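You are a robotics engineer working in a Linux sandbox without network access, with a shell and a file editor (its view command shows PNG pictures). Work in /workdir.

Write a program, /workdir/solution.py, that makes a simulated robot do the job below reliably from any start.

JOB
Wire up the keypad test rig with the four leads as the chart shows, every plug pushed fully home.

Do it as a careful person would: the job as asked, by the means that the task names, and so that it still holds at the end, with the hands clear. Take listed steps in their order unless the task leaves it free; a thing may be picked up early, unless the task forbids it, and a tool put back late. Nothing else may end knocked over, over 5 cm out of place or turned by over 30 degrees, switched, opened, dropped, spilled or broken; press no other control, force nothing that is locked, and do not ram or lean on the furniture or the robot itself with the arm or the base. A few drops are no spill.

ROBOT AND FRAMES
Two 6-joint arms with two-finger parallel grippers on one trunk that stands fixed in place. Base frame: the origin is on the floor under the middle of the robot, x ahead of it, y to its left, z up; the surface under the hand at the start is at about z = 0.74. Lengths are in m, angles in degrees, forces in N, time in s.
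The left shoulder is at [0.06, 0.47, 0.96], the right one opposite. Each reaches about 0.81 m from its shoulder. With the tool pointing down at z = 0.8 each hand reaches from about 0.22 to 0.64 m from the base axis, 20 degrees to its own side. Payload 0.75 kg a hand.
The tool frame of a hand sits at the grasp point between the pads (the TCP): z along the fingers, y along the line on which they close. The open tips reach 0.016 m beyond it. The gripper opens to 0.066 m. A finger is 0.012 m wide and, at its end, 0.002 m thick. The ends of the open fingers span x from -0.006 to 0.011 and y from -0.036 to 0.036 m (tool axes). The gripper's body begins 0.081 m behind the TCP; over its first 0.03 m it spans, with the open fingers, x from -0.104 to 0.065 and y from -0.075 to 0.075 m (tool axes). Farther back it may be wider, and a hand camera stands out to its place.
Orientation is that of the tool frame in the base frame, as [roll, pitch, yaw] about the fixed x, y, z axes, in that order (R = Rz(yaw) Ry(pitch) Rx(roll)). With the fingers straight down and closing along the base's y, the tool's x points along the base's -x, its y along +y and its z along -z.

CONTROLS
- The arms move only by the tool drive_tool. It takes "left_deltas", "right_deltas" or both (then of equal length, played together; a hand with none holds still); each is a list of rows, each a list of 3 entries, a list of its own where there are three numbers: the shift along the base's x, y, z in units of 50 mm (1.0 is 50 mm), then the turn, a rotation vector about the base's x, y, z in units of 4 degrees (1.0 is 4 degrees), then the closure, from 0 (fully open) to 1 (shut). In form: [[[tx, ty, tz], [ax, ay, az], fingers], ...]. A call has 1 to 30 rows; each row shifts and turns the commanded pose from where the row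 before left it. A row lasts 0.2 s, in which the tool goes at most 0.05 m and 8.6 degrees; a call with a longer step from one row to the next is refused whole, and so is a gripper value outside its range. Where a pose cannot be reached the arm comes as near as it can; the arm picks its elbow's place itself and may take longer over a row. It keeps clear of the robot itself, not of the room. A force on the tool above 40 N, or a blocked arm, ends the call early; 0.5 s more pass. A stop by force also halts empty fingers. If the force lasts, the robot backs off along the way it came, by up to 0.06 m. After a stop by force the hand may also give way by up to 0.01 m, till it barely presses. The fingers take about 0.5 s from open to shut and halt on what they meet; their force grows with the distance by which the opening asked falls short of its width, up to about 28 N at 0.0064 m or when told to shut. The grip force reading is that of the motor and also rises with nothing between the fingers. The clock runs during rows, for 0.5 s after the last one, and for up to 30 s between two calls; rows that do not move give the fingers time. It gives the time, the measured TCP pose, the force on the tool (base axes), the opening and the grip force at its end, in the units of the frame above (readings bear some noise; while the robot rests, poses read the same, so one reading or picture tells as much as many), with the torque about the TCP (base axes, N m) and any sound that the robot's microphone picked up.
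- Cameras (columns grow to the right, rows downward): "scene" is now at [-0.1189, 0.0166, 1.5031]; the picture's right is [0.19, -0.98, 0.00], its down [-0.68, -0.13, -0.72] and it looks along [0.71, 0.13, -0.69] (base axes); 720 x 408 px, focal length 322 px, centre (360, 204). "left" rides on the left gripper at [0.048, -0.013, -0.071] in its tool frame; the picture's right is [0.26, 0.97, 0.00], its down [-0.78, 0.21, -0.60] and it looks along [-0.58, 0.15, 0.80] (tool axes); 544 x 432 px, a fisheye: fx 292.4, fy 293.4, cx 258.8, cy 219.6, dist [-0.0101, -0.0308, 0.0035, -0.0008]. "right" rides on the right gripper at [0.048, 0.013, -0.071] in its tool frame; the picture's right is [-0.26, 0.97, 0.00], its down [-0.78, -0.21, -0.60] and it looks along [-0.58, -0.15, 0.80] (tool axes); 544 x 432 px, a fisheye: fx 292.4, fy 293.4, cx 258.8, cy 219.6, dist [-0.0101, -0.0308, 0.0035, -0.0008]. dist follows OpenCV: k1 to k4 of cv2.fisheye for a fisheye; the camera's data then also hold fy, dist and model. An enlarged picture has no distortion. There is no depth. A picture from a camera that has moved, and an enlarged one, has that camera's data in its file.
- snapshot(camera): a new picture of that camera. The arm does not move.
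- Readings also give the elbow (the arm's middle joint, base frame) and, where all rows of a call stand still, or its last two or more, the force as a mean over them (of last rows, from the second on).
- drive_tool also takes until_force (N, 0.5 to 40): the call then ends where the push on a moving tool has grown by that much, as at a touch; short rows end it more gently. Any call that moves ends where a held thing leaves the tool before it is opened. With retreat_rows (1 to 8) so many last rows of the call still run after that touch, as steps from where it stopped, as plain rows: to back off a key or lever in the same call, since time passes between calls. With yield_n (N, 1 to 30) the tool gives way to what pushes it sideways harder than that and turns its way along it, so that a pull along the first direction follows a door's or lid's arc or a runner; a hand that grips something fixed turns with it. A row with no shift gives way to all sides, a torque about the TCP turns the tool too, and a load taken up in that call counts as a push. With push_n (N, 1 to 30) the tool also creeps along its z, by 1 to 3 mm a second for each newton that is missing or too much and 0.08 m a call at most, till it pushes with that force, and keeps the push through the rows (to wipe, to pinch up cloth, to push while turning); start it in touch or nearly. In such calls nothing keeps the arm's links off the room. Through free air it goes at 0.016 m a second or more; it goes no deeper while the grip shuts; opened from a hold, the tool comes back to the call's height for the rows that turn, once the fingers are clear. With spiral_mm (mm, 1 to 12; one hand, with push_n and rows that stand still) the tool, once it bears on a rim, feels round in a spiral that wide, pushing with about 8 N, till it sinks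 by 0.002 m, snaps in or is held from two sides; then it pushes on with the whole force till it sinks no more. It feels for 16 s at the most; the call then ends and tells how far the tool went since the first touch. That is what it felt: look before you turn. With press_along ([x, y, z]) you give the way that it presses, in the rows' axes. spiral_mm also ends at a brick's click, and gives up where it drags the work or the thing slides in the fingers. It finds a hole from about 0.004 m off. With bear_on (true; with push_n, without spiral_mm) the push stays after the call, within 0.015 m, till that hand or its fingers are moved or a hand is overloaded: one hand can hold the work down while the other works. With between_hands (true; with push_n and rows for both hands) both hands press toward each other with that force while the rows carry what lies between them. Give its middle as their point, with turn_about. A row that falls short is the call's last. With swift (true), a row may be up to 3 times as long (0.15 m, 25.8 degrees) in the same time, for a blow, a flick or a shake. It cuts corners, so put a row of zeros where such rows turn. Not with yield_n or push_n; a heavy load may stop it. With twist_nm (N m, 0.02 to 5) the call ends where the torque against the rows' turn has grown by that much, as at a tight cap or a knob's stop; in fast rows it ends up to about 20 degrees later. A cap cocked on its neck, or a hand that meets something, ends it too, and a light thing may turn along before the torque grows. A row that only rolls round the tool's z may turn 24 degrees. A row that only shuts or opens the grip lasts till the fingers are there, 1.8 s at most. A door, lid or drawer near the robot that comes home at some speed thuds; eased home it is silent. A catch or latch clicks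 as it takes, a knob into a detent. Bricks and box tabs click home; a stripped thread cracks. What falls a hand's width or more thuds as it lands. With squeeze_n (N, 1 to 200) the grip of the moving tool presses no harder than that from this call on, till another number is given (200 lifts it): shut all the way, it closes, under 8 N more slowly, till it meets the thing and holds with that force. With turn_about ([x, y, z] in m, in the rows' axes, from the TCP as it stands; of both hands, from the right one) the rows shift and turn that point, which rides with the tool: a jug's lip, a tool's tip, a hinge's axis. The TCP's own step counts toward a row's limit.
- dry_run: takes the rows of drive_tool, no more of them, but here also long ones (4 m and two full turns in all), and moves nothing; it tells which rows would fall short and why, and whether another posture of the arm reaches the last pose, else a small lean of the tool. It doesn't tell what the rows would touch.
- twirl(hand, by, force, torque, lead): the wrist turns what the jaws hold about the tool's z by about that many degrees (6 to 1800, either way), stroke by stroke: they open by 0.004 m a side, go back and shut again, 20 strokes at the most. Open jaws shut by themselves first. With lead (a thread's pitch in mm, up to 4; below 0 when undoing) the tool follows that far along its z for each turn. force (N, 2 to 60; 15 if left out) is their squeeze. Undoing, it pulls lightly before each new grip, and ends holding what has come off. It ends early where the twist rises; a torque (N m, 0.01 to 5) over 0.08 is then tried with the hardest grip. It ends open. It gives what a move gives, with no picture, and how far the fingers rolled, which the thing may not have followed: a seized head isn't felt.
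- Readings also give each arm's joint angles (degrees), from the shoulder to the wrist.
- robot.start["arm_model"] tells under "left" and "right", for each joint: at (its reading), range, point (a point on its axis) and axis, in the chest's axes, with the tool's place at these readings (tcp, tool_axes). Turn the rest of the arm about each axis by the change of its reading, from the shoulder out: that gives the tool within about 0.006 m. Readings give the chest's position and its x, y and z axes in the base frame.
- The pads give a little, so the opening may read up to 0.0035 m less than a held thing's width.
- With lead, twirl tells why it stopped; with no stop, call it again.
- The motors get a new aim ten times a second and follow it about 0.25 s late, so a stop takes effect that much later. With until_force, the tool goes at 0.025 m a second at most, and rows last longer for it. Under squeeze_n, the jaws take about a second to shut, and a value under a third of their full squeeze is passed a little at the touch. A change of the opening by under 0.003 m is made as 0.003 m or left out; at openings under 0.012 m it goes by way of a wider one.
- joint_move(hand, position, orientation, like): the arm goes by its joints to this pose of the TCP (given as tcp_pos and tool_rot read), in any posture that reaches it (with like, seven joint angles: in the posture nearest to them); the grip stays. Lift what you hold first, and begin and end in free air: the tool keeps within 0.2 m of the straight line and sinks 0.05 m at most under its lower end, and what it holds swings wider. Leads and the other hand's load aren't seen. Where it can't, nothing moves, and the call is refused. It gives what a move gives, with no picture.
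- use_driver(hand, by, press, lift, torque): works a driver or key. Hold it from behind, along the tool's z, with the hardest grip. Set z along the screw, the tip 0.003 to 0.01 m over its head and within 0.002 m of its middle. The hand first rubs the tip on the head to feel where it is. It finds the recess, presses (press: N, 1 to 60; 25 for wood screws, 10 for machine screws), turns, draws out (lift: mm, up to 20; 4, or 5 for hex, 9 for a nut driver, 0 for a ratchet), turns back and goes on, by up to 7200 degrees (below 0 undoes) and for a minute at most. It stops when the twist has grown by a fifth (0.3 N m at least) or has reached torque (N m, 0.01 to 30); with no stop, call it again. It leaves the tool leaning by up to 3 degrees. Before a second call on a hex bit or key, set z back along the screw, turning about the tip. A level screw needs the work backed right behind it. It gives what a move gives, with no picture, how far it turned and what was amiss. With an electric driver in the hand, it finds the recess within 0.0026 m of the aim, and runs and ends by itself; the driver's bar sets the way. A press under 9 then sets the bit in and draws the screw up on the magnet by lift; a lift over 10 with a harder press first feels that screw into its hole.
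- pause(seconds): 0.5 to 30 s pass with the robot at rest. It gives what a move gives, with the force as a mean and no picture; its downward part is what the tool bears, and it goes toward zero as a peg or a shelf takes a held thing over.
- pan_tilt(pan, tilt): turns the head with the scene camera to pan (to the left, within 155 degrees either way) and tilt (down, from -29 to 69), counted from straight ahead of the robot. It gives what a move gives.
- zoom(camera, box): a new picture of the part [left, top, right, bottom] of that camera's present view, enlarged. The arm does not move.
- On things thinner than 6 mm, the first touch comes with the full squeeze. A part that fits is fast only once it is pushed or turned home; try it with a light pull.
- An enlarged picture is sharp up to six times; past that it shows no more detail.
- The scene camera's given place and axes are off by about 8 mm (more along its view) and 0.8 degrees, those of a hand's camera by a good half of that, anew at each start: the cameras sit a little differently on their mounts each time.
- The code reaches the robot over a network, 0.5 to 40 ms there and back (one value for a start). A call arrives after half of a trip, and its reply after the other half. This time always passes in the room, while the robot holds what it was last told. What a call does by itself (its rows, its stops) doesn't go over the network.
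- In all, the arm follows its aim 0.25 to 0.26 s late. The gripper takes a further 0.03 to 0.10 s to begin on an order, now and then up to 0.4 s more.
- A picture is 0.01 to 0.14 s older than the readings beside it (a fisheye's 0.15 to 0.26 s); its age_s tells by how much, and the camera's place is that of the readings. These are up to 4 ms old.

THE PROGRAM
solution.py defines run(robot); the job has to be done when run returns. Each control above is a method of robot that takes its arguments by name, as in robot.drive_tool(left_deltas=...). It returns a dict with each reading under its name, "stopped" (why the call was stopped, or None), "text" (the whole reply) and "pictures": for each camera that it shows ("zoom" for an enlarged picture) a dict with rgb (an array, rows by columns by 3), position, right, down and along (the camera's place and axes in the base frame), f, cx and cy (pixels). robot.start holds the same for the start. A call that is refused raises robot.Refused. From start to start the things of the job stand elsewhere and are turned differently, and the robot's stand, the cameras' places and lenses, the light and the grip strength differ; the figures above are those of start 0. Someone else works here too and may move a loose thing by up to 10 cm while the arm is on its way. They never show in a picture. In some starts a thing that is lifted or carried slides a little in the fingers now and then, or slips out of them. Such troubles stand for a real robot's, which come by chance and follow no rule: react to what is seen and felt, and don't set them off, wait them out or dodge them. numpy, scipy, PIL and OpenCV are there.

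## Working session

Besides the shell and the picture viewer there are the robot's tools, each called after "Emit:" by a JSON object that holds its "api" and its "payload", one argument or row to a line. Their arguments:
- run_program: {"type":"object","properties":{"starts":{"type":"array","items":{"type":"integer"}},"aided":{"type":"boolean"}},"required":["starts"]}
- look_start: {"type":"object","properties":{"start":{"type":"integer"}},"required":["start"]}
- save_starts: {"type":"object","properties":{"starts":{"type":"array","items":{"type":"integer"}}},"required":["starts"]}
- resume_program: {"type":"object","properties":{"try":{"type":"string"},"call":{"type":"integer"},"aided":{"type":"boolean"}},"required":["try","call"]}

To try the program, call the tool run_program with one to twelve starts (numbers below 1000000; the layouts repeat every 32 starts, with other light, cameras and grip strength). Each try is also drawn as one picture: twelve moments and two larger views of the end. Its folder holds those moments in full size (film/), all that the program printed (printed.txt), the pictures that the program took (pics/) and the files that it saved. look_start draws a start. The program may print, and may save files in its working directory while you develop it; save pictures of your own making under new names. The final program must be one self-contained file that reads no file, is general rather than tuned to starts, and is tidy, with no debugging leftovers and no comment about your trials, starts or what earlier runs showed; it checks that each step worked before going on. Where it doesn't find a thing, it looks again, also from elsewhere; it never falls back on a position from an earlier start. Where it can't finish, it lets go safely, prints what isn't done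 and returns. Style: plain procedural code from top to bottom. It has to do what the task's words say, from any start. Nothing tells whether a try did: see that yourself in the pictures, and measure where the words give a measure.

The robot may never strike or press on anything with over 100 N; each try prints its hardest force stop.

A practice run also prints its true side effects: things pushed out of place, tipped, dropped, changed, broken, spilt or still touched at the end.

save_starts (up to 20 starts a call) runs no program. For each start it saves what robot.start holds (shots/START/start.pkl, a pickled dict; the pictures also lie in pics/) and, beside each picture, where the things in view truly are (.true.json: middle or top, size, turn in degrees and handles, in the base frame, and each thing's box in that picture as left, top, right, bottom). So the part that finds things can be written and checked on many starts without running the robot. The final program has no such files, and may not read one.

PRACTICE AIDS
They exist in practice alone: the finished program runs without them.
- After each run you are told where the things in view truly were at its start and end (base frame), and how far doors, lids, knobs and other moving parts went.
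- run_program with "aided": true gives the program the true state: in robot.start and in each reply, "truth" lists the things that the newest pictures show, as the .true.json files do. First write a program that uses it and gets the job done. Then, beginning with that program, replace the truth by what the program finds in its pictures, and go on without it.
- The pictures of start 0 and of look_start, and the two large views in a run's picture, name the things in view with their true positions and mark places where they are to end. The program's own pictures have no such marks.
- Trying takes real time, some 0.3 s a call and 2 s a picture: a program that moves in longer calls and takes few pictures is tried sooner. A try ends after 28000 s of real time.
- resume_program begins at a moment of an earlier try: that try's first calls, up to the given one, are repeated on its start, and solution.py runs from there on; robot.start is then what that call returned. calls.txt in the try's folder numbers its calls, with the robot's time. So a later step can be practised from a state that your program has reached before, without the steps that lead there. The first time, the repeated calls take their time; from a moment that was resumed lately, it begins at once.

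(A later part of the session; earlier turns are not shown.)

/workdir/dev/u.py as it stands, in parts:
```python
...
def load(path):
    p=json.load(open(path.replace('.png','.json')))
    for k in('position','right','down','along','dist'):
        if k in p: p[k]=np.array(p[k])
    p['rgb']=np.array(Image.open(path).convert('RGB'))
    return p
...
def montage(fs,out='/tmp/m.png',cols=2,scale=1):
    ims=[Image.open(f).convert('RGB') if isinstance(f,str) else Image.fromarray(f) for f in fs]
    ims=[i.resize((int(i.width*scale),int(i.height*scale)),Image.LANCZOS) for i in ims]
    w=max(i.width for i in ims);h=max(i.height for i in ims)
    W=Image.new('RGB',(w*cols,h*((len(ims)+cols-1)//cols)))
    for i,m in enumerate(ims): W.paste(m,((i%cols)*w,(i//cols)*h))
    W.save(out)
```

```bash
cd /workdir/dev; cat p1_vision.py p2_rig.py
```

```text
import cv2
import numpy as np
from scipy.optimize import least_squares
from scipy.spatial.transform import Rotation

TABLE_Z = 0.74
UP = np.array([0.0, 0.0, 1.0])
# Log chroma (red-green, blue-yellow) of each lead against the bench top.
HUES = {"red": (0.78, -0.34), "yellow": (0.11, -0.95), "green": (-0.56, 0.04), "blue": (-0.52, 0.96)}
# Plug frame: origin in the front of the body, x toward the tip, y across, z up.
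PLUGS = {
    "red": dict(flat=False, half=(0.006, 0.006), pin=0.010),
    "green": dict(flat=False, half=(0.006, 0.006), pin=0.014),
    "yellow": dict(flat=True, half=(0.008, 0.0065), pin=0.013),
    "blue": dict(flat=True, half=(0.008, 0.0065), pin=0.013),
}
BODY, SLEEVE = 0.028, 0.010


def turn(vector):
    return Rotation.from_rotvec(vector).as_matrix()


def turn_vector(matrix):
    return Rotation.from_matrix(matrix).as_rotvec()


def frame(rotation, origin):
    pose = np.eye(4)
    pose[:3, :3], pose[:3, 3] = rotation, origin
    return pose


def apply(pose, points):
    return np.asarray(points, float) @ pose[:3, :3].T + pose[:3, 3]


def inverse(pose):
    return frame(pose[:3, :3].T, -pose[:3, :3].T @ pose[:3, 3])


def nudged(pose, step):
    """The pose turned by step[:3] and shifted by step[3:] in its own axes."""
    return pose @ frame(turn(step[:3]), step[3:])


def camera_pose(picture):
    axes = np.column_stack([picture["right"], picture["down"], picture["along"]])
    u, _, vt = np.linalg.svd(axes)
    return frame(u @ vt, picture["position"])


def project(picture, points):
    """Pixels of points that are given in the camera's axes."""
    points = np.asarray(points, float)
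    x, y, z = points[..., 0], points[..., 1], points[..., 2]
    if picture.get("model") == "fisheye":
        side = np.maximum(np.hypot(x, y), 1e-9)
        angle = np.arctan2(side, z)
        scale = angle * np.polyval([*picture["dist"][::-1], 1.0], np.minimum(angle, 1.3) ** 2) / side
    else:
        scale = 1.0 / np.maximum(z, 1e-4)
    return np.stack([picture["cx"] - 0.5 + picture["f"] * x * scale,
                     picture["cy"] - 0.5 + picture.get("fy", picture["f"]) * y * scale], -1)


def sample(image, pixels):
    pixels = np.clip(pixels, -100, 5000).astype(np.float32)
    return cv2.remap(image, pixels[..., 0], pixels[..., 1], cv2.INTER_LINEAR)


def chroma(rgb, bench):
    level = np.log((np.asarray(rgb, np.float32) + 8) / (np.float32(bench) + 8))
    return np.stack([level[..., 0] - level[..., 1], level[..., 2] - (level[..., 0] + level[..., 1]) / 2], -1)


def colour_score(rgb, bench, colour):
    """About 1 on a lead of this colour, 0 or less on everything else."""
    hue = np.float32(HUES[colour])
    seen = chroma(rgb, bench)
    along = seen @ hue / (hue @ hue)
    across = np.abs(seen @ np.float32([hue[1], -hue[0]])) / (hue @ hue)
    return np.clip(along - 1.5 * np.maximum(across - 0.15 * np.maximum(along, 0) - 0.08, 0), 0, 1)


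def pixel_ray(picture, u, v):
    """Direction of a pixel of an undistorted picture, in the camera's axes."""
    ray = np.array([(u + 0.5 - picture["cx"]) / picture["f"], (v + 0.5 - picture["cy"]) / picture["f"], 1.0])
    return ray / np.linalg.norm(ray)


def ring(x, radius, count=32):
    angle = np.arange(count) * 2 * np.pi / count
    return np.stack([np.full(count, x), radius * np.cos(angle), radius * np.sin(angle)], -1)


def plug_shape(colour):
    """Convex parts of a plug: those whose outline counts (body, sleeve) and those that hide it (cable)."""
    half = PLUGS[colour]["half"]
    if PLUGS[colour]["flat"]:
        rounding = 0.0016
        ball = np.array([[x, y, z] for x in range(3) for y in range(3) for z in range(3) if x + y + z], float)
        corner = np.array([BODY / 2, *half]) + rounding * (ball / np.linalg.norm(ball, axis=1, keepdims=True) - 1)
        body = np.vstack([corner * [a, b, c] for a in (-1, 1) for b in (-1, 1) for c in (-1, 1)]) - [BODY / 2, 0, 0]
    else:
        body = np.vstack([ring(0, half[0] - 0.0006), ring(-0.0006, half[0]),
                          ring(0.0006 - BODY, half[0]), ring(-BODY, half[0] - 0.0006)])
    end = -BODY - SLEEVE
    return [body, np.vstack([ring(-BODY, 0.004), ring(end, 0.003)])], [np.vstack([ring(end, 0.0024), ring(end - 0.01, 0.004)])]


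FINGER = np.array([-0.00295, 0.00707, 0.00168, -0.342, 0.193, 0.095, 0.461])


def finger_slice(gap, side, back):
    front, rear, thick, to_front, to_rear, to_inner, to_outer = FINGER
    return [[x, side * (gap / 2 + y), 0.016 - back] for x in (front + to_front * back, rear + to_rear * back)
            for y in (to_inner * back, thick + to_outer * back)]


def finger_shape(gap):
    """Convex parts of the fingers in the tool frame: their ends, and what lies behind these."""
    return [[np.array(finger_slice(gap, side, a) + finger_slice(gap, side, b)) for side in (-1, 1)]
            for a, b in ((0.0, 0.025), (0.022, 0.068))]


def outline(picture, shape, pose, spacing):
    """Points of a shape that lie on its outline in the picture, and the outward normals there."""
    parts = shape[0] + shape[1]
    pixels = [project(picture, apply(pose, part)).astype(np.float32) for part in parts]
    hulls = [cv2.convexHull(p, returnPoints=False).ravel() for p in pixels]
    points, normals = [], []
    for k in range(len(shape[0])):
        corners, flat = parts[k][hulls[k]], pixels[k][hulls[k]]
        edges = np.roll(flat, -1, 0) - flat
        lengths = np.linalg.norm(edges, axis=1) + 1e-6
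        ends = np.cumsum(lengths)
        for s in np.arange(0, min(ends[-1], 600 * spacing), spacing):
            i = np.searchsorted(ends, s)
            share = 1 - (ends[i] - s) / lengths[i]
            at = tuple(float(v) for v in flat[i] + share * edges[i])
            if all(cv2.pointPolygonTest(pixels[j][hulls[j]], at, True) < -spacing / 2
                   for j in range(len(parts)) if j != k):
                points.append(corners[i] + share * (corners[(i + 1) % len(corners)] - corners[i]))
                normals.append(np.array([edges[i][1], -edges[i][0]]) / lengths[i])
    return np.reshape(points, (-1, 3)), np.reshape(normals, (-1, 2))


def find_edges(rgb, score, pixels, normals, reach):
    """Along each normal, where the score drops; and whether it does so clearly."""
    steps = np.arange(-reach - 4, reach + 5)
    lines = pixels[:, None] + steps[None, :, None] * normals[:, None]
    drop = cv2.filter2D(sample(score, lines), -1, np.float32([[1, 1, 1, 1, 0, -1, -1, -1, -1]]) / 4)
    best = (drop[:, 4:-4] * (1 - 0.3 * np.abs(steps[4:-4]) / reach)).argmax(1) + 4
    change = np.linalg.norm(np.gradient(sample(rgb, lines), axis=1), axis=2)
    weight = change ** 3 * (np.abs(np.arange(len(steps)) - best[:, None]) <= 3) + 1e-9
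    found = pixels + ((weight * steps).sum(1) / weight.sum(1))[:, None] * normals
    inside = (found > 4).all(1) & (found < np.array(rgb.shape[1::-1]) - 5).all(1)
    return found, (drop[np.arange(len(pixels)), best] > 0.25) & inside


def fit_shape(picture, score, shape, guess, sigma, reaches=(0.003, 0.0015, 0.0008, 0.0005)):
    """Pose of a shape in the camera from its outline, and the share of the outline that fits."""
    rgb = cv2.GaussianBlur(picture["rgb"].astype(np.float32), (0, 0), 0.8)
    score = cv2.GaussianBlur(score, (0, 0), 0.8)
    step, share = np.zeros(6), 0.0
    per_metre = picture["f"] / np.linalg.norm(guess[:3, 3])
    for reach in reaches:
        pose = nudged(guess, step)
        points, normals = outline(picture, shape, pose, max(2.0, 0.0005 * per_metre))
        if len(points) < 12:
            return guess, 0.0
        found, clear = find_edges(rgb, score, project(picture, apply(pose, points)), normals,
                                  max(2, int(reach * per_metre)))
        if clear.sum() < 10:
            return guess, 0.0

        def miss(trial):
            return ((project(picture, apply(nudged(guess, trial), points)) - found) * normals).sum(1)[clear] / per_metre

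        soft = max(reach / 4, 0.00012)

        def costs(trial):
            misses = miss(trial) / soft
            return np.r_[np.sign(misses) * np.sqrt(np.log1p(misses ** 2)) * soft / 0.0003, trial / sigma]

        step = least_squares(costs, step, x_scale=[0.05] * 3 + [0.001] * 3).x
        share = (np.abs(miss(step)) < max(0.0004, 1.2 / per_metre)).sum() / len(points)
    return nudged(guess, step), share


def silhouette(picture, parts, pose):
    mask = np.zeros(picture["rgb"].shape[:2], np.uint8)
    for part in parts:
        hull = cv2.convexHull(np.clip(project(picture, apply(pose, part)), -2000, 3000).astype(np.float32))
        cv2.fillConvexPoly(mask, np.round(hull).astype(np.int32), 1)
    return mask


def spot_shape(picture, score, shape, guess):
    """The guess swung about the camera to where the score shows the shape best, and how well it does."""
    filled, hidden = [silhouette(picture, parts, guess)[::2, ::2] for parts in shape]
    if filled.sum() < 20:
        return guess, 0.0
    margin = max(2, int(0.0015 * picture["f"] / np.linalg.norm(guess[:3, 3])))
    around = cv2.dilate(filled, cv2.getStructuringElement(cv2.MORPH_ELLIPSE, (2 * margin + 1,) * 2)) > (filled | hidden)
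    x, y, w, h = cv2.boundingRect(filled | around)
    kernel = (filled / filled.sum() - 0.7 * around / around.sum())[y:y + h, x:x + w].astype(np.float32)
    match = cv2.filter2D(np.clip(score[::2, ::2] / 0.6, 0, 1), -1, kernel, borderType=cv2.BORDER_CONSTANT)
    _, best, _, at = cv2.minMaxLoc(match)
    swing = np.cross(pixel_ray(picture, 2 * (x + w // 2), 2 * (y + h // 2)), pixel_ray(picture, 2 * at[0], 2 * at[1]))
    return frame(guess[:3, :3], turn(swing) @ guess[:3, 3]), best
from p1_vision import *

# Rig frame: origin on the fixture's front, midway along its row of sockets; x into the boxes, z up.
SOCKET_HEIGHT = 0.041
SOCKETS = {"A": 0.328, "B": 0.276, "C": 0.224, "TRIG": 0.172, "ROWS": 0.078, "COLS": 0.026,
           "START": -0.026, "LAMP": -0.078, "5 V": -0.169, "12 V": -0.221}
SOCKET_RADIUS = {"TRIG": 0.0022, "START": 0.0022, "LAMP": 0.0034, "5 V": 0.0034, "12 V": 0.0034}
# Middle, width, height, paint, ink, and the print (text, left, right, top, bottom in mm from the middle).
BOXES = [
    (0.250, 0.230, 0.120, (155, 158, 150), (35, 35, 33),
     [("MATRIX", -70.2, -5, 73.2, 60.8), ("TESTER", 0.4, 70.1, 73.2, 60.8), ("", -57.5, 57.5, 54.4, 34.1),
      ("A", -83, -73, 27.5, 16.6), ("B", -30.7, -20.8, 27.5, 16.6), ("C", 21, 30.8, 27.5, 16.6),
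      ("TRIG", 60.2, 95.3, 27.5, 16.6)]),
    (0.0, 0.230, 0.097, (45, 78, 120), (200, 200, 195),
     [("KEYPAD", -77.9, -5.3, 49, 35.6), ("FIXTURE", 1.6, 78.2, 49, 35.6), ("ROWS", -98.7, -56.7, 27.3, 16.7),
      ("COLS", -46.3, -5.3, 27.5, 16.5), ("START", 5.1, 47.6, 27.1, 17.1), ("LAMP", 57.5, 99.4, 27.5, 16.5)]),
    (-0.195, 0.120, 0.108, (52, 52, 54), (200, 200, 195),
     [("LAMP", -49.2, -10.1, 57.4, 46.5), ("SUPPLY", -5.7, 49.2, 57.4, 46.5), ("5", -37.3, -29.4, 27.5, 16.3),
      ("V", -24.9, -14.6, 27.5, 16.3), ("12", 11.1, 27.4, 27.5, 16.1), ("V", 31.9, 42.2, 27.5, 16.1)]),
]
BOX_DEPTH = 0.13
TEXEL = 0.0005
FACE_CORNER = np.array([0.415, 0.125])
FACE_SIZE = (420, 1440)
# Places of the sockets on the chart, in widths of its blue panel from that panel's middle.
CHART_DOTS = [-1.445, -1.22, -0.99, -0.76, -0.342, -0.116, 0.116, 0.342, 0.74, 0.973]


def texel(y, z):
    return (FACE_CORNER - [y, z]) / TEXEL


def face_point(texels):
    texels = np.asarray(texels, float)
    return np.concatenate([np.zeros_like(texels[..., :1]), FACE_CORNER - texels * TEXEL], -1)


def face_view(picture, rig):
    """The picture as it falls on the plane of the box fronts; rig is the rig's pose in the camera."""
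    rows, columns = np.mgrid[:FACE_SIZE[0], :FACE_SIZE[1]]
    return sample(picture["rgb"], project(picture, apply(rig, face_point(np.stack([columns, rows], -1)))))


def detail(rgb, blur=1.0):
    grey = np.log(cv2.cvtColor(rgb, cv2.COLOR_RGB2GRAY).astype(np.float32) + 25)
    return cv2.GaussianBlur(grey, (0, 0), blur) - cv2.GaussianBlur(grey, (0, 0), 6)


def sketch_faces():
    """A drawing of the three box fronts, and the patches (column, row, half width, half height) with print."""
    fine = 4
    image = np.full((FACE_SIZE[0] * fine, FACE_SIZE[1] * fine, 3), (120, 115, 98), np.uint8)
    patches = []

    def at(y, z):
        return tuple(int(v) for v in np.round((texel(y, z) + 0.5) * fine))

    for middle, width, height, paint, ink, words in BOXES:
        cv2.rectangle(image, at(middle + width / 2, height - SOCKET_HEIGHT), at(middle - width / 2, -SOCKET_HEIGHT),
                      paint, -1)
        for text, left, right, top, bottom in words:
            (u0, v0), (u1, v1) = at(middle - left / 1000, top / 1000), at(middle - right / 1000, bottom / 1000)
            glyphs = np.zeros((160, 700), np.uint8) if text else np.ones((1, 1), np.uint8)
            if text:
                cv2.putText(glyphs, text, (20, 120), cv2.FONT_HERSHEY_SIMPLEX, 4, 1, 15)
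            x, y, w, h = cv2.boundingRect(glyphs)
            image[v0:v1, u0:u1][cv2.resize(glyphs[y:y + h, x:x + w], (u1 - u0, v1 - v0)) > 0] = ink
            patches.append(np.array([u0 + u1, v0 + v1, u1 - u0 + 8 * fine, v1 - v0 + 8 * fine]) // (2 * fine))
    for name, y in SOCKETS.items():
        for rim, paint in ((0.0007, (150, 150, 145)), (0.0, (35, 33, 28))):
            if name in SOCKET_RADIUS:
                cv2.circle(image, at(y, 0), round((SOCKET_RADIUS[name] + rim) / TEXEL * fine), paint, -1)
            else:
                cv2.rectangle(image, at(y + 0.0064 + rim, 0.0044 + rim), at(y - 0.0064 - rim, -0.0044 - rim), paint, -1)
        patches.append(np.array([*np.round(texel(y, 0)), *((12, 12) if name in SOCKET_RADIUS else (19, 15))], int))
    return cv2.resize(image, FACE_SIZE[::-1], interpolation=cv2.INTER_AREA), np.array(patches)


def likeness(seen, known, patch, reach):
    """How well a patch of the known face fits the seen one, for each shift up to reach texels."""
    u, v, w, h = patch
    window = cv2.getRectSubPix(seen, (int(2 * (w + reach) + 1), int(2 * (h + reach) + 1)), (float(u), float(v)))
    window = window + np.random.default_rng(0).normal(0, 0.002, window.shape).astype(np.float32)
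    return cv2.matchTemplate(window, known[v - h:v + h + 1, u - w:u + w + 1], cv2.TM_CCOEFF_NORMED)


def peak(scores):
    """Height of the highest point and its offset from the middle; height 0 if it lies on the border."""
    _, best, _, (u, v) = cv2.minMaxLoc(scores)
    if not (0 < u < scores.shape[1] - 1 and 0 < v < scores.shape[0] - 1):
        return 0.0, np.zeros(2)
    fraction = [0.5 * (a - b) / min(a - 2 * best + b, -1e-9)
                for a, b in ((scores[v, u - 1], scores[v, u + 1]), (scores[v - 1, u], scores[v + 1, u]))]
    return best, np.array([u, v]) + fraction - (np.array(scores.shape[::-1]) - 1) / 2


def match_face(picture, rig, known, patches, reach, least, blur):
    """Points of the rig that the picture shows, with their pixels."""
    height, width = picture["rgb"].shape[:2]
    pixels = project(picture, apply(rig, face_point(patches[:, :2])))
    patches = patches[((pixels > 0) & (pixels < [width, height])).all(1)]
    seen = detail(face_view(picture, rig), blur)
    maps = [likeness(seen, known, patch, reach) for patch in patches]
    if reach > 20 and maps:
        votes = sum(cv2.dilate(np.maximum(m - 0.5, 0) ** 2, np.ones((7, 7))) for m in maps)
        u, v = cv2.minMaxLoc(cv2.GaussianBlur(votes, (0, 0), 3))[3]
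        near = np.hypot(*(np.mgrid[:2 * reach + 1, :2 * reach + 1] - np.array([v, u])[:, None, None])) < 12
        maps = [m - np.float32(0.5) * ~near for m in maps]
    peaks = [peak(m) for m in maps]
    found = [(patch[:2], patch[:2] + shift) for patch, (best, shift) in zip(patches, peaks) if best > least]
    found = np.reshape(found, (-1, 2, 2))
    return face_point(found[:, 0]), project(picture, apply(rig, face_point(found[:, 1])))


def fit_faces(pictures, guess, sigma, known, patches, reaches, least, blur=1.0):
    """Pose of the rig in a camera from the print on the box fronts, and the rig's points that agree with it."""
    step = np.zeros(6)

    def pose(trial):
        return frame(turn(trial[:3]), trial[3:]) @ guess

    for reach in reaches:
        matches = [match_face(picture, pose(step), known, patches, reach, least, blur) for picture in pictures]
        points = np.vstack([m[0] for m in matches])
        if len(points) < 3:
            return guess, points[:0]

        def miss(trial):
            return np.vstack([(project(picture, apply(pose(trial), p)) - pixels) / picture["f"]
                              * np.linalg.norm(apply(guess, p), axis=1, keepdims=True)
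                              for picture, (p, pixels) in zip(pictures, matches)])

        soft = 0.0002 + 0.00004 * reach

        def costs(trial):
            misses = miss(trial).ravel() / soft
            return np.r_[np.sign(misses) * np.sqrt(np.log1p(misses ** 2)) * 1.5, trial / sigma]

        step = least_squares(costs, step, x_scale=[0.02] * 3 + [0.002] * 3).x
    return pose(step), points[np.linalg.norm(miss(step), axis=1) < 0.0008]


def spot_rig(picture, sketch):
    """Rough place of the rig in the base frame from a wide picture, and how well it fits."""
    (u0, v0), (u1, v1) = texel(0.375, 0.08).astype(int), texel(-0.265, -0.05).astype(int)
    shrink = 6
    drawing = cv2.resize(sketch[v0:v1, u0:u1], None, fx=1 / shrink, fy=1 / shrink, interpolation=cv2.INTER_AREA)
    camera = camera_pose(picture)
    best, place = 0.0, None
    for x in np.arange(0.34, 0.72, 0.02):
        rows, columns = np.mgrid[-12:drawing.shape[0] + 12, :480] * TEXEL * shrink
        top = TABLE_Z + SOCKET_HEIGHT + face_point([u0, v0])[2]
        plane = np.stack([np.full(rows.shape, x), 0.8 - columns, top - rows], -1)
        view = sample(picture["rgb"], project(picture, apply(inverse(camera), plane)))
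        _, score, _, (u, v) = cv2.minMaxLoc(cv2.matchTemplate(view, drawing, cv2.TM_CCOEFF_NORMED))
        if score > best:
            ray = plane[v, u] - face_point([u0, v0]) - camera[:3, 3]
            best, place = score, camera[:3, 3] + ray * (TABLE_Z + SOCKET_HEIGHT - camera[2, 3]) / ray[2]
    return place, best


def chart_wiring(picture, rig):
    """The two sockets that the chart joins with each colour, or None if it can't be read."""
    rows, columns = np.mgrid[-200:100, -300:300] * 0.001
    plane = np.stack([0.28 - 0.26 * rows, 0.04 - columns, 0.21 - 0.97 * rows], -1)
    view = sample(picture["rgb"], project(picture, apply(rig, plane)))
    paper = np.percentile(view[200:260, 200:400].reshape(-1, 3), 70, axis=0) * [1.02, 1.0, 0.88]
    blue = (colour_score(view, paper, "blue") > 0.4).astype(np.uint8)
    blue = cv2.morphologyEx(cv2.morphologyEx(blue, cv2.MORPH_CLOSE, np.ones((5, 5))), cv2.MORPH_OPEN, np.ones((9, 9)))
    count, _, stats, _ = cv2.connectedComponentsWithStats(blue)
    if count < 2:
        return None
    x, y, w, h, _ = stats[1 + stats[1:, 4].argmax()]
    wiring = {colour: [] for colour in HUES}
    for name, dot in zip(SOCKETS, CHART_DOTS):
        stub = cv2.getRectSubPix(view, (21, 9), (float(x + w * (0.5 + dot)), float(y + h + 0.06 * w)))
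        scores = {colour: np.median(colour_score(stub, paper, colour).max(1)) for colour in HUES}
        colour = max(scores, key=scores.get)
        if scores[colour] > 0.4:
            wiring[colour].append(name)
    return wiring if all(len(ends) == 2 for ends in wiring.values()) else None
```

```bash
cd /workdir/dev; cat p3_motion.py p4_job.py dbg.py viz.py u.py kin.py; cat ../solution.py
```

```text
from p2_rig import *

SIDE = {"left": 1, "right": -1}
OPEN_GAP = 0.066
FINGERS_DOWN = np.diag([-1.0, 1.0, -1.0])
state = {}


def call(control, **arguments):
    reply = getattr(state["robot"], control)(**arguments)
    if "left_tcp_pos" in reply and "right_tcp_pos" in reply:
        state["reading"] = reply
    return reply


def tool_pose(hand):
    reading = state["reading"]
    return frame(Rotation.from_euler("xyz", reading[hand + "_tool_rot"], degrees=True).as_matrix(),
                 reading[hand + "_tcp_pos"])


def finger_gap(hand):
    return state["reading"][hand + "_finger_gap"]


def aim(heading, tilt, roll=0.0):
    """Tool axes with the fingers tilted toward a heading and closing across it (degrees)."""
    return Rotation.from_euler("ZXY", [heading, roll, -tilt], degrees=True).as_matrix() @ FINGERS_DOWN


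def aim_angles(hand, rotation):
    """Heading, tilt and roll of tool axes, with the heading inside the range of that hand's wrist."""
    heading, roll, tilt = Rotation.from_matrix(rotation @ FINGERS_DOWN).as_euler("ZXY", degrees=True)
    lowest = -180 - 35 * SIDE[hand]
    return np.array([(heading - lowest) % 360 + lowest, -tilt, roll])


def path(hand, start, goal, pace):
    """Poses from start to goal, at most pace metres apart."""
    first, last = aim_angles(hand, start[:3, :3]), aim_angles(hand, goal[:3, :3])
    count = int(max(np.linalg.norm(goal[:3, 3] - start[:3, 3]) / pace, np.abs(last - first).sum() / 6)) + 1
    return [frame(aim(*(first + share * (last - first))), start[:3, 3] + share * (goal[:3, 3] - start[:3, 3]))
            for share in np.arange(count + 1) / count]


def drive(hand, steps, **options):
    """Plays steps (shift in m, turn in rad) with the hand's present closure."""
    rows = [[(np.asarray(shift) / 0.05).tolist(), (np.degrees(spin) / 4).tolist(), state["closure"][hand]]
            for shift, spin in steps]
    for first in range(0, len(rows), 30):
        reply = call("drive_tool", **{hand + "_deltas": rows[first:first + 30]}, **options)
        if reply["stopped"]:
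            break
    return reply


def rest(rows):
    return [(np.zeros(3), np.zeros(3))] * rows


def move(hand, *goals, pace=0.025, **options):
    """Moves the hand through the goals, reckoned from where it is read to be."""
    poses = [tool_pose(hand)]
    for goal in goals:
        poses += path(hand, poses[-1], goal, pace)[1:]
    return drive(hand, [(b[:3, 3] - a[:3, 3], turn_vector(b[:3, :3] @ a[:3, :3].T))
                        for a, b in zip(poses, poses[1:])] + rest(1), **options)


def shifted(pose, shift):
    return frame(pose[:3, :3], pose[:3, 3] + shift)


def set_gap(hand, gap):
    state["closure"][hand] = float(np.clip(1 - gap / OPEN_GAP, 0, 1))
    return drive(hand, rest(3))


def close_up(camera, point, half):
    """An enlarged picture that shows half metres around a point given in the camera's axes."""
    lens = state["lens"][camera]
    size = np.array(lens["rgb"].shape[1::-1])
    extent = lens["f"] * half / np.linalg.norm(point) * (size / size[1] if camera == "scene" else np.ones(2))
    extent = np.minimum(extent * max(1.0, size[0] / 12 / extent[0]), size / 2)
    middle = np.clip(project(lens, point), extent, size - extent)
    return call("zoom", camera=camera, box=np.r_[middle - extent, middle + extent].round(1).tolist())["pictures"]["zoom"]


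def hand_camera(hand):
    """Pose of a hand's camera in the frame of that hand's readings."""
    return tool_pose(hand) @ inverse(state["mount"][hand])
from p3_motion import *

PARKED = {"left": frame(aim(0, 0), [0.24, 0.50, 1.0]), "right": frame(aim(0, 0), [0.26, -0.38, 1.0])}
HAND_WAIT = {"left": [0.27, 0.40, 0.90], "right": [0.27, -0.12, 0.90]}


def debug(*a, **k):
    pass


def calibrate(hand):
    """Finds how the hand's camera sits to its fingertips, and the colour of the bench in that camera."""
    nominal = state["mount"][hand]
    for shift in ([0, 0, 0], [0.03, -0.05 * SIDE[hand], 0], [0.0, -0.1 * SIDE[hand], 0.02]):
        state["closure"][hand] = 0.4
        move(hand, frame(aim(0, 0), np.add(HAND_WAIT[hand], shift)))
        set_gap(hand, 0.04)
        picture = close_up(hand, apply(nominal, [0, 0, 0.008]), 0.045)
        rgb = picture["rgb"].astype(np.float32)
        bench = np.median(rgb[100:220, 140:400].reshape(-1, 3), axis=0)
        dark = np.clip(3 - 4 * rgb.mean(2) / bench.mean(), 0, 1).astype(np.float32)
        shape = finger_shape(finger_gap(hand))
        guess, _ = spot_shape(picture, dark, shape, nominal)
        mount, share = fit_shape(picture, dark, shape, guess, np.array([0.005] * 3 + [0.01] * 3),
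                                 (0.005, 0.003, 0.0015, 0.0008, 0.0005))
        debug("mount", hand, share, (inverse(nominal) @ mount)[:3, 3] * 1000, bench)
        if share > 0.6:
            state["mount"][hand], state["bench"][hand] = mount, bench
            return True
    return False


def survey_rig():
    """Finds the boxes, learns their fronts and reads the chart, all with the head's camera."""
    sketch, patches = sketch_faces()
    for pan, tilt in ((12, 46), (0, 42), (25, 44), (-20, 44), (45, 44)):
        call("pan_tilt", pan=pan, tilt=tilt)
        wide = state["lens"]["scene"] = call("snapshot", camera="scene")["pictures"]["scene"]
        place, likely = spot_rig(wide, sketch)
        if likely < 0.5:
            continue
        guess = inverse(camera_pose(wide)) @ frame(np.eye(3), place)
        pictures = [close_up("scene", apply(guess, [0, box[0], 0.02]), 0.095) for box in BOXES]
        seen, points = fit_faces(pictures, guess, np.full(6, 0.03), detail(sketch, 1.6), patches, (40, 12, 5, 4), 0.5, 1.6)
        if len(points) < 0.8 * len(patches):
            continue
        wiring = chart_wiring(close_up("scene", apply(seen, [0.28, 0.04, 0.23]), 0.2), seen)
        if wiring is None:
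            continue
        face = face_view(pictures[0], seen)
        for picture, (middle, width, *_) in list(zip(pictures, BOXES))[1:]:
            column = int(texel(middle + width / 2 + 0.01, 0)[0])
            face[:, column:] = face_view(picture, seen)[:, column:]
        known = detail(face)
        printed = np.zeros(FACE_SIZE, np.uint8)
        for u, v, w, h in patches[:-len(SOCKETS)]:
            printed[v - h + 4:v + h - 3, u - w + 4:u + w - 3] = 1
        corners = cv2.goodFeaturesToTrack(known, 400, 0.02, 9, mask=printed, blockSize=9).reshape(-1, 2)
        marks = np.vstack([np.hstack([corners.astype(int), np.full((len(corners), 2), 10)]), patches[-len(SOCKETS):]])
        sockets = {name: face_point(patch[:2] + peak(likeness(known, detail(sketch), patch, 3))[1])
                   for name, patch in zip(SOCKETS, patches[-len(SOCKETS):])}
        rig = camera_pose(wide) @ seen
        rig = frame(turn(turn_vector(rig[:3, :3]) * UP), [*place[:2], TABLE_Z + SOCKET_HEIGHT])
        floor = np.stack(np.meshgrid(np.arange(-0.25, -0.03, 0.01), np.arange(-0.2, 0.35, 0.01), [-SOCKET_HEIGHT]), -1)
        state["bench"]["scene"] = np.median(sample(wide["rgb"], project(wide, apply(seen, floor[:, :, 0]))), axis=(0, 1))
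        state.update(rig=rig, scene=rig @ inverse(seen), face=known, marks=marks, sockets=sockets, wiring=wiring)
        debug("rig", rig[:3, 3] * 1000, np.degrees(turn_vector(rig[:3, :3])), len(marks), wiring)
        return True
    return False


def begin(robot):
    state.clear()
    state.update(robot=robot, reading=robot.start, closure={"left": 0.0, "right": 0.0},
                 lens=dict(robot.start["pictures"]), bench={})
    state["mount"] = {hand: inverse(camera_pose(state["lens"][hand])) @ tool_pose(hand) for hand in SIDE}
    for hand in SIDE:
        if not calibrate(hand):
            return False
        move(hand, PARKED[hand])
    return survey_rig()


def see_plug(hand, colour, guess, half, sigma, search=True):
    """Looks at a plug with a hand's camera; gives its pose in that hand's frame and how well it fits."""
    camera = hand_camera(hand)
    guess = inverse(camera) @ guess
    picture = close_up(hand, apply(guess, [-0.014, 0, 0]), half)
    score = colour_score(picture["rgb"], state["bench"][hand], colour)
    shape = plug_shape(colour)
    if search:
        guess, _ = spot_shape(picture, score, shape, guess)
    pose, share = fit_shape(picture, score, shape, guess, np.array(sigma))
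    debug("plug", colour, share, show=(picture, colour, pose))
    return camera @ pose, share


def see_rig(hand, guess, point, half, sigma, reaches):
    """Looks at the box fronts with a hand's camera; gives the rig's pose in that hand's frame and the points seen."""
    camera = hand_camera(hand)
    guess = inverse(camera) @ guess
    picture = close_up(hand, apply(guess, point), half)
    pose, points = fit_faces([picture], guess, np.array(sigma), state["face"], state["marks"], reaches, 0.75)
    debug("rig", len(points), show=(picture, points, pose))
    return camera @ pose, points


def grasp_pose(tilt, height=0.0):
    """The tool in the plug's frame, with the fingers' lower corners at a height over the bench."""
    rotation = aim(0, tilt)
    return frame(rotation, np.array([-0.020, 0, height - 0.006]) - rotation @ [0.007, 0, 0.016])
import sys,pickle,numpy as np,cv2
from PIL import Image
np.set_printoptions(precision=1,suppress=True,linewidth=200)
def install(J):
    import viz
    viz.V=J
    n=[0]
    def debug(*a,show=None,**k):
        tag=''
        if show is not None:
            p,what,pose=show;n[0]+=1;tag='#%03d'%n[0]
            if isinstance(what,str): im=viz.draw(p,what,pose)
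            else:
                im=p['rgb'].copy()
                for q in J.project(p,J.apply(pose,what)): cv2.circle(im,(int(q[0]),int(q[1])),3,(0,255,255),-1)
                for s in J.state['sockets'].values():
                    q=J.project(p,J.apply(pose,s)).clip(-999,9999);cv2.drawMarker(im,(int(q[0]),int(q[1])),(255,255,0),cv2.MARKER_CROSS,14)
            cv2.putText(im,tag,(5,22),0,.8,(255,255,255),2)
            Image.fromarray(im).save('d%03d.jpg'%n[0],quality=88)
            pickle.dump((dict(p),what,pose,dict(J.state['bench']),dict(J.state['mount'])),open('d%03d.pkl'%n[0],'wb'))
        print('%6.1f'%J.state['reading']['t'],tag,*['%.2f'%x if isinstance(x,float) else x for x in a])
    J.debug=debug
    return debug
def pp(T):
    from scipy.spatial.transform import Rotation
    return '%s mm %s deg'%(T[:3,3]*1000,Rotation.from_matrix(T[:3,:3]).as_euler('xyz',degrees=True))
def extra(r):
    return [l for l in r['text'].split('\n') if not l.startswith(('left_','right_','t:','chest','head pan','left joints','right joints','truth'))]
import sys;sys.path.insert(0,'/workdir/dev')
from u import load,montage,Image
import p1_vision as V, numpy as np, cv2
np.set_printoptions(precision=2,suppress=True,linewidth=200)
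def draw(p,shape,pose,im=None,col=(255,0,255),marks=()):
    im=p['rgb'].copy() if im is None else im
    if isinstance(shape,str): marks=([V.PLUGS[shape]['pin'],0,0],);shape=V.plug_shape(shape)
    pts,n=V.outline(p,shape,pose,5)
    for q in V.project(p,V.apply(pose,pts)): cv2.circle(im,(int(round(q[0])),int(round(q[1]))),1,col,-1)
    for X in marks:
        q=V.project(p,V.apply(pose,X));cv2.drawMarker(im,(int(round(q[0])),int(round(q[1]))),col,cv2.MARKER_CROSS,12)
    return im
import json,numpy as np,cv2
from PIL import Image
def load(path):
    p=json.load(open(path.replace('.png','.json')))
    for k in('position','right','down','along','dist'):
        if k in p: p[k]=np.array(p[k])
    p['rgb']=np.array(Image.open(path).convert('RGB'))
    return p
def ray(p,u,v):
    d=p['right']*(u-p['cx'])/p['f']+p['down']*(v-p['cy'])/p['f']+p['along']
    return d/np.linalg.norm(d)
def onz(p,u,v,z=0.74):
    d=ray(p,u,v); return p['position']+d*(z-p['position'][2])/d[2]
def montage(fs,out='/tmp/m.png',cols=2,scale=1):
    ims=[Image.open(f).convert('RGB') if isinstance(f,str) else Image.fromarray(f) for f in fs]
    ims=[i.resize((int(i.width*scale),int(i.height*scale)),Image.LANCZOS) for i in ims]
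    w=max(i.width for i in ims);h=max(i.height for i in ims)
    W=Image.new('RGB',(w*cols,h*((len(ims)+cols-1)//cols)))
    for i,m in enumerate(ims): W.paste(m,((i%cols)*w,(i//cols)*h))
    W.save(out)
import pickle,numpy as np
from scipy.spatial.transform import Rotation as Ro
S=pickle.load(open('/workdir/shots/0/start.pkl','rb'))
IDX=[0,1,3,4,5,6]
def fk(hand,q,full=False):
    m=S['arm_model'][hand]
    R=np.eye(3);t=np.zeros(3);ax=[];pt=[]
    for i in IDX:
        a=np.array(m['axis'][i]);a=a/np.linalg.norm(a);p=np.array(m['point'][i])
        ax.append(R@a);pt.append(R@p+t+[0,0,.96])
        Ri=Ro.from_rotvec(a*np.radians(q[i]-m['at'][i])).as_matrix()
        t=t+R@(p-Ri@p);R=R@Ri
    P=R@np.array(m['tcp'])+t+[0,0,.96];T=R@np.array(m['tool_axes']).T
    if full: return P,T,np.array(ax),np.array(pt)
    return P,T
def ik(hand,P,T,q0=None):
    m=S['arm_model'][hand]
    q=np.array(m['at'] if q0 is None else q0,float)
    rng=np.array(m['range'])
    for it in range(100):
        p,R,ax,pt=fk(hand,q,True)
        e=np.r_[P-p,0.2*Ro.from_matrix(T@R.T).as_rotvec()]
        if np.linalg.norm(e)<2e-4: return q,True
        J=np.r_[np.cross(ax,p-pt).T,0.2*ax.T]
        d=J.T@np.linalg.solve(J@J.T+1e-4*np.eye(6),e)
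        d*=min(1,0.3/np.abs(d).max())
        q[IDX]+=np.degrees(d);q=np.clip(q,rng[:,0],rng[:,1])
    return q,False
def tool(yaw,tilt,roll=0):
    # plug axis heading yaw (0=+x); tilt of fingers toward plug tip
    R0=np.array([[-1,0,0],[0,1,0],[0,0,-1.]])
    return Ro.from_euler('z',yaw,degrees=True).as_matrix()@Ro.from_euler('x',roll,degrees=True).as_matrix()@Ro.from_euler('y',-tilt,degrees=True).as_matrix()@R0
if __name__=='__main__':
    np.set_printoptions(precision=1,suppress=True,linewidth=200)
    print(tool(0,30)[:,2])
    for tilt in (0,15,30,45):
        print('tilt',tilt)
        for y in (.45,.39,.29,.236,.14,.088,.036,-.018,-.06,-.11,-.16):
            print(y,*[ (q if ok else '-') for q,ok in [ik(h,np.array([.53,y,.78]),tool(0,tilt)) for h in('left','right')]])
    for tilt in (0,15,30,45):
      for yaw,ys in ((90,(.15,.2,.3,.4,.55)),(-90,(.1,.05,0,-.05,-.1,-.15,-.2,-.3))):
        print('pick tilt',tilt,'yaw',yaw,ys)
        for x in (.22,.3,.4,.5):
            print(x,*[''.join((h[0]+'%3d'%q[3] if ok else '   .') for h in('left','right') for q,ok in [ik(h,np.array([x,y,.746]),tool(yaw,tilt))])+' |' for y in ys])
import sys; sys.path.insert(0,'/workdir/dev')
import p4_job as J
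from p4_job import *
import dbg; from dbg import pp,extra
def run(robot):
    debug=dbg.install(J)
    begin(robot);h='left';c='blue';sock='A'
    def st(tag): r=state['reading'];debug(tag,pp(tool_pose(h)),r[h+'_contact_force'],r[h+'_finger_gap'],r[h+'_gripper_force'],extra(r))
    plug=frame(turn([0,0,np.pi/2]),[.386,.408,.746]);tilt=25
    state['closure'][h]=0.3
    move(h,shifted(plug@grasp_pose(tilt),[0,0,.12]))
    for up,half,gap in ((.05,.07,.045),(.025,.04,.032),(.014,.035,.028)):
        state['closure'][h]=1-gap/OPEN_GAP
        move(h,plug@grasp_pose(tilt,up))
        plug,s=see_plug(h,c,plug,half,[.06,.06,.15,.02,.02,.02]);debug(pp(plug),'| off',pp(inverse(plug)@tool_pose(h)@inverse(grasp_pose(tilt))))
    move(h,plug@grasp_pose(tilt,-0.001),pace=.004);st('down')
    plug,s=see_plug(h,c,plug,.03,[.04,.04,.1,.005,.005,.005],False);debug(pp(plug),'| off',pp(inverse(plug)@tool_pose(h)@inverse(grasp_pose(tilt))))
    move(h,plug@grasp_pose(tilt,-0.003),pace=.004);st('down')
    plug,s=see_plug(h,c,plug,.03,[.04,.04,.1,.005,.005,.005],False);debug(pp(plug),'| off',pp(inverse(plug)@tool_pose(h)@inverse(grasp_pose(tilt))))
    set_gap(h,0);st('shut')
    held=inverse(grasp_pose(tilt))
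    plug,s=see_plug(h,c,tool_pose(h)@held,.028,[.06,.06,.05,.005,.002,.005]);held=inverse(tool_pose(h))@plug;debug('held',pp(grasp_pose(tilt)@held))
    move(h,shifted(tool_pose(h),[0,0,.06]));st('up')
    plug,s=see_plug(h,c,tool_pose(h)@held,.028,[.06,.06,.05,.005,.002,.005]);held=inverse(tool_pose(h))@plug;debug('held',pp(grasp_pose(tilt)@held))
    rig=state['rig'];S=state['sockets'][sock]
    def at(back,up=0): return rig@frame(np.eye(3),S+[-back-PLUGS[c]['pin'],0,up])@inverse(held)
    move(h,at(.09,.01));st('front')
    rig,pts=see_rig(h,rig,S+[0,0,.02],.12,[.06]*3+[.015]*3,(60,16,5,4));debug(pp(rig))
    for back in (.04,.015,.008):
        move(h,at(back));st('near')
        plug,s=see_plug(h,c,tool_pose(h)@held,.028,[.06,.06,.05,.005,.002,.005],False);held=inverse(tool_pose(h))@plug;debug('held',pp(grasp_pose(tilt)@held))
        rig,pts=see_rig(h,rig,S+[0,0,.02],.06,[.02]*3+[.004]*3,(16,5,4));debug(pp(rig))
        debug('plug in rig',pp(shifted(inverse(rig)@tool_pose(h)@held,-S)))
    pickle=__import__('pickle');pickle.dump(({k:v for k,v in state.items() if k!='robot'},rig,held),open('state.pkl','wb'))
    call('snapshot',camera='scene')
```

```bash
cd /workdir/dev; python -c "
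from u import *
montage(['../runs/010_start0/d%03d.jpg'%i for i in (7,8,10,12,14,13)],cols=3)"; cat ../runs/010_start0/printed.txt | cut -c1-260
```

```text
   3.9  mount left 0.99 [2.18 1.3  2.05] [133. 125. 102.]
   9.1  mount right 0.97 [ 4.02 -2.24  1.12] [225. 216. 181.]
  13.4  rig [542.77  61.68 781.  ] [-0.  -0.   0.3] 207 {'red': ['LAMP', '5 V'], 'yellow': ['C', 'ROWS'], 'green': ['TRIG', 'START'], 'blue': ['A', 'COLS']}
  20.5 #001 plug blue 1.00
  20.5  [394.22 406.28 746.49] mm [-1.94 -1.9  86.42] deg | off [ 0.9   1.94 53.51] mm [1.52 2.17 3.9 ] deg
  21.6 #002 plug blue 0.91
  21.6  [393.53 403.37 746.98] mm [-2.01 -1.11 86.08] deg | off [ 2.12 -0.98 24.01] mm [-0.04 -0.81  0.12] deg
  22.6 #003 plug blue 0.84
  22.6  [392.9  403.13 746.95] mm [-1.69 -1.09 86.22] deg | off [-0.01 -0.62 14.45] mm [-0.47  0.08 -0.23] deg
  24.2  down [388.9 383.1 758.6] mm [-178.2   26.4  -93.2] deg [-5.8, 1.5, 11.8] 0.03 0.20 []
  24.2 #004 plug blue 0.85
  24.2  [392.21 403.49 746.7 ] mm [-1.35 -1.73 86.17] deg | off [0.16 1.55 0.98] mm [-0.26  0.32 -0.12] deg
  25.4  down [389.5 383.1 758.1] mm [-178.3   26.8  -93.2] deg [-11.3, 2.3, 20.8] 0.03 0.00 []
  25.4 #005 plug blue 0.78
  25.4  [392.5  403.96 746.06] mm [-1.24 -2.01 86.09] deg | off [-0.2   1.24  1.27] mm [-0.28  0.2  -0.  ] deg
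  26.9  shut [391.  382.7 758.2] mm [-178.2   26.9  -93.1] deg [-9.4, 2.4, 19.7] 0.01 27.80 []
  26.9 #006 plug blue 0.84
  26.9  held [-0.56  0.17 -0.28] mm [-0.4   1.18 -0.16] deg
  28.3  up [385.9 383.7 803.5] mm [-180.    27.1  -93.5] deg [-1.0, -0.4, -6.2] 0.01 28.30 []
  28.3 #007 plug blue 0.73
  28.3  held [ 1.38  1.16 -1.22] mm [ 0.56 -1.44  0.71] deg
  32.3  front [419.5 386.8 806.5] mm [-177.7   21.9 -179.7] deg [6.2, -2.3, -5.3] 0.01 28.00 []
  32.3 #008 rig 0
  32.3  [542.77  61.68 781.  ] mm [0.  0.  0.3] deg
  33.5  near [462.3 388.8 795.3] mm [-179.5   23.2  179.5] deg [-7.2, 1.9, 3.0] 0.01 27.40 []
  33.5 #009 plug blue 0.87
  33.5  held [-0.81  0.22 -0.3 ] mm [-0.42  1.47  0.43] deg
  33.5 #010 rig 0
  33.5  [542.77  61.68 781.  ] mm [-0.   0.   0.3] deg
  33.5  plug in rig [-59.54  -0.66   1.89] mm [-0.87  3.27 -0.59] deg
  34.8  near [493.9 388.7 791.2] mm [179.4  26.5 179.6] deg [-8.7, 1.4, 3.9] 0.01 27.80 []
  34.8 #011 plug blue 0.81
  34.8  held [-0.86  0.28 -0.27] mm [-0.05  1.56  0.66] deg
  34.8 #012 rig 0
  34.8  [542.77  61.68 781.  ] mm [0.  0.  0.3] deg
  34.8  plug in rig [-27.31  -0.48  -1.05] mm [0.47 0.05 0.23] deg
  35.9  near [494.2 389.  789.5] mm [179.6  25.9 179.5] deg [-15.2, 0.8, 5.2] 0.01 27.60 []
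  35.9 #013 plug blue 0.79
  35.9  held [-0.9   0.33 -0.25] mm [0.1  1.6  0.75] deg
  35.9 #014 rig 0
  35.9  [542.77  61.68 781.  ] mm [0.  0.  0.3] deg
  35.9  plug in rig [-27.16  -0.23  -2.94] mm [0.45 0.69 0.13] deg
```

View /tmp/m.png

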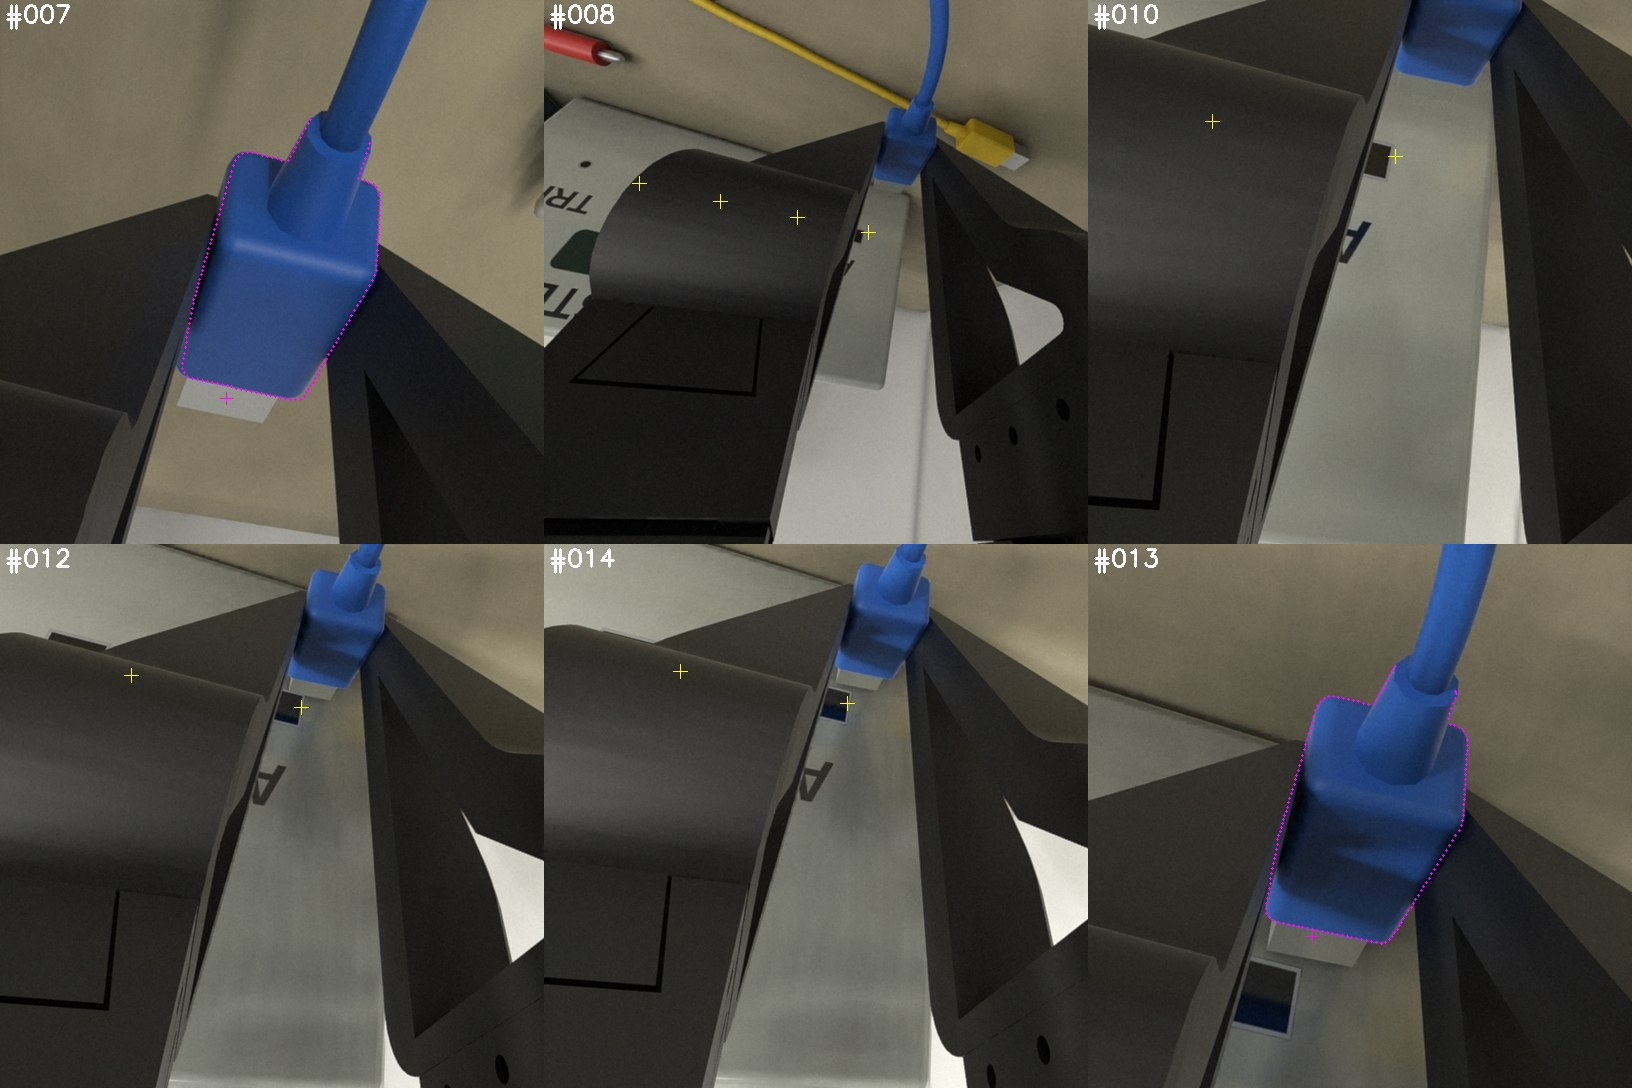

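```bash
cd /workdir; cut -c1-150 runs/010_start0/calls.txt | tail -30; ls runs/010_start0/pics | tail -30; python - <<'E'
import pickle
S=pickle.load(open('/workdir/shots/0/start.pkl','rb'))
print(S['arm_model']['left']['range'],S['arm_model']['right']['range'])
E
```

```text
12 13.5 s zoom
13 13.6 s zoom
14 14.2 s zoom
15 19.1 s drive_tool
16 20.5 s drive_tool
17 20.5 s zoom
18 21.6 s drive_tool
19 21.6 s zoom
20 22.6 s drive_tool
21 22.7 s zoom
22 24.2 s drive_tool
23 24.3 s zoom
24 25.4 s drive_tool
25 25.5 s zoom
26 26.9 s drive_tool
27 26.9 s zoom
28 28.3 s drive_tool
29 28.3 s zoom
30 32.3 s drive_tool
31 32.3 s zoom
32 33.5 s drive_tool
33 33.5 s zoom
34 33.6 s zoom
35 34.8 s drive_tool
36 34.8 s zoom
37 34.9 s zoom
38 35.9 s drive_tool
39 35.9 s zoom
40 35.9 s zoom
41 36.0 s snapshot
020_zoom.json
020_zoom.png
022_zoom.json
022_zoom.png
024_zoom.json
024_zoom.png
027_zoom.json
027_zoom.png
029_zoom.json
029_zoom.png
031_zoom.json
031_zoom.png
033_zoom.json
033_zoom.png
036_zoom.json
036_zoom.png
038_zoom.json
038_zoom.png
039_zoom.json
039_zoom.png
041_zoom.json
041_zoom.png
042_zoom.json
042_zoom.png
044_zoom.json
044_zoom.png
045_zoom.json
045_zoom.png
046_scene.json
046_scene.png
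[[-175.0, 175.0], [-104.0, 70.0], [0.0, 0.0], [2.0, 178.0], [-175.0, 175.0], [-105.0, 126.0], [-175.0, 175.0]] [[-175.0, 175.0], [-104.0, 70.0], [0.0, 0.0], [2.0, 178.0], [-175.0, 175.0], [-105.0, 126.0], [-175.0, 175.0]]
```

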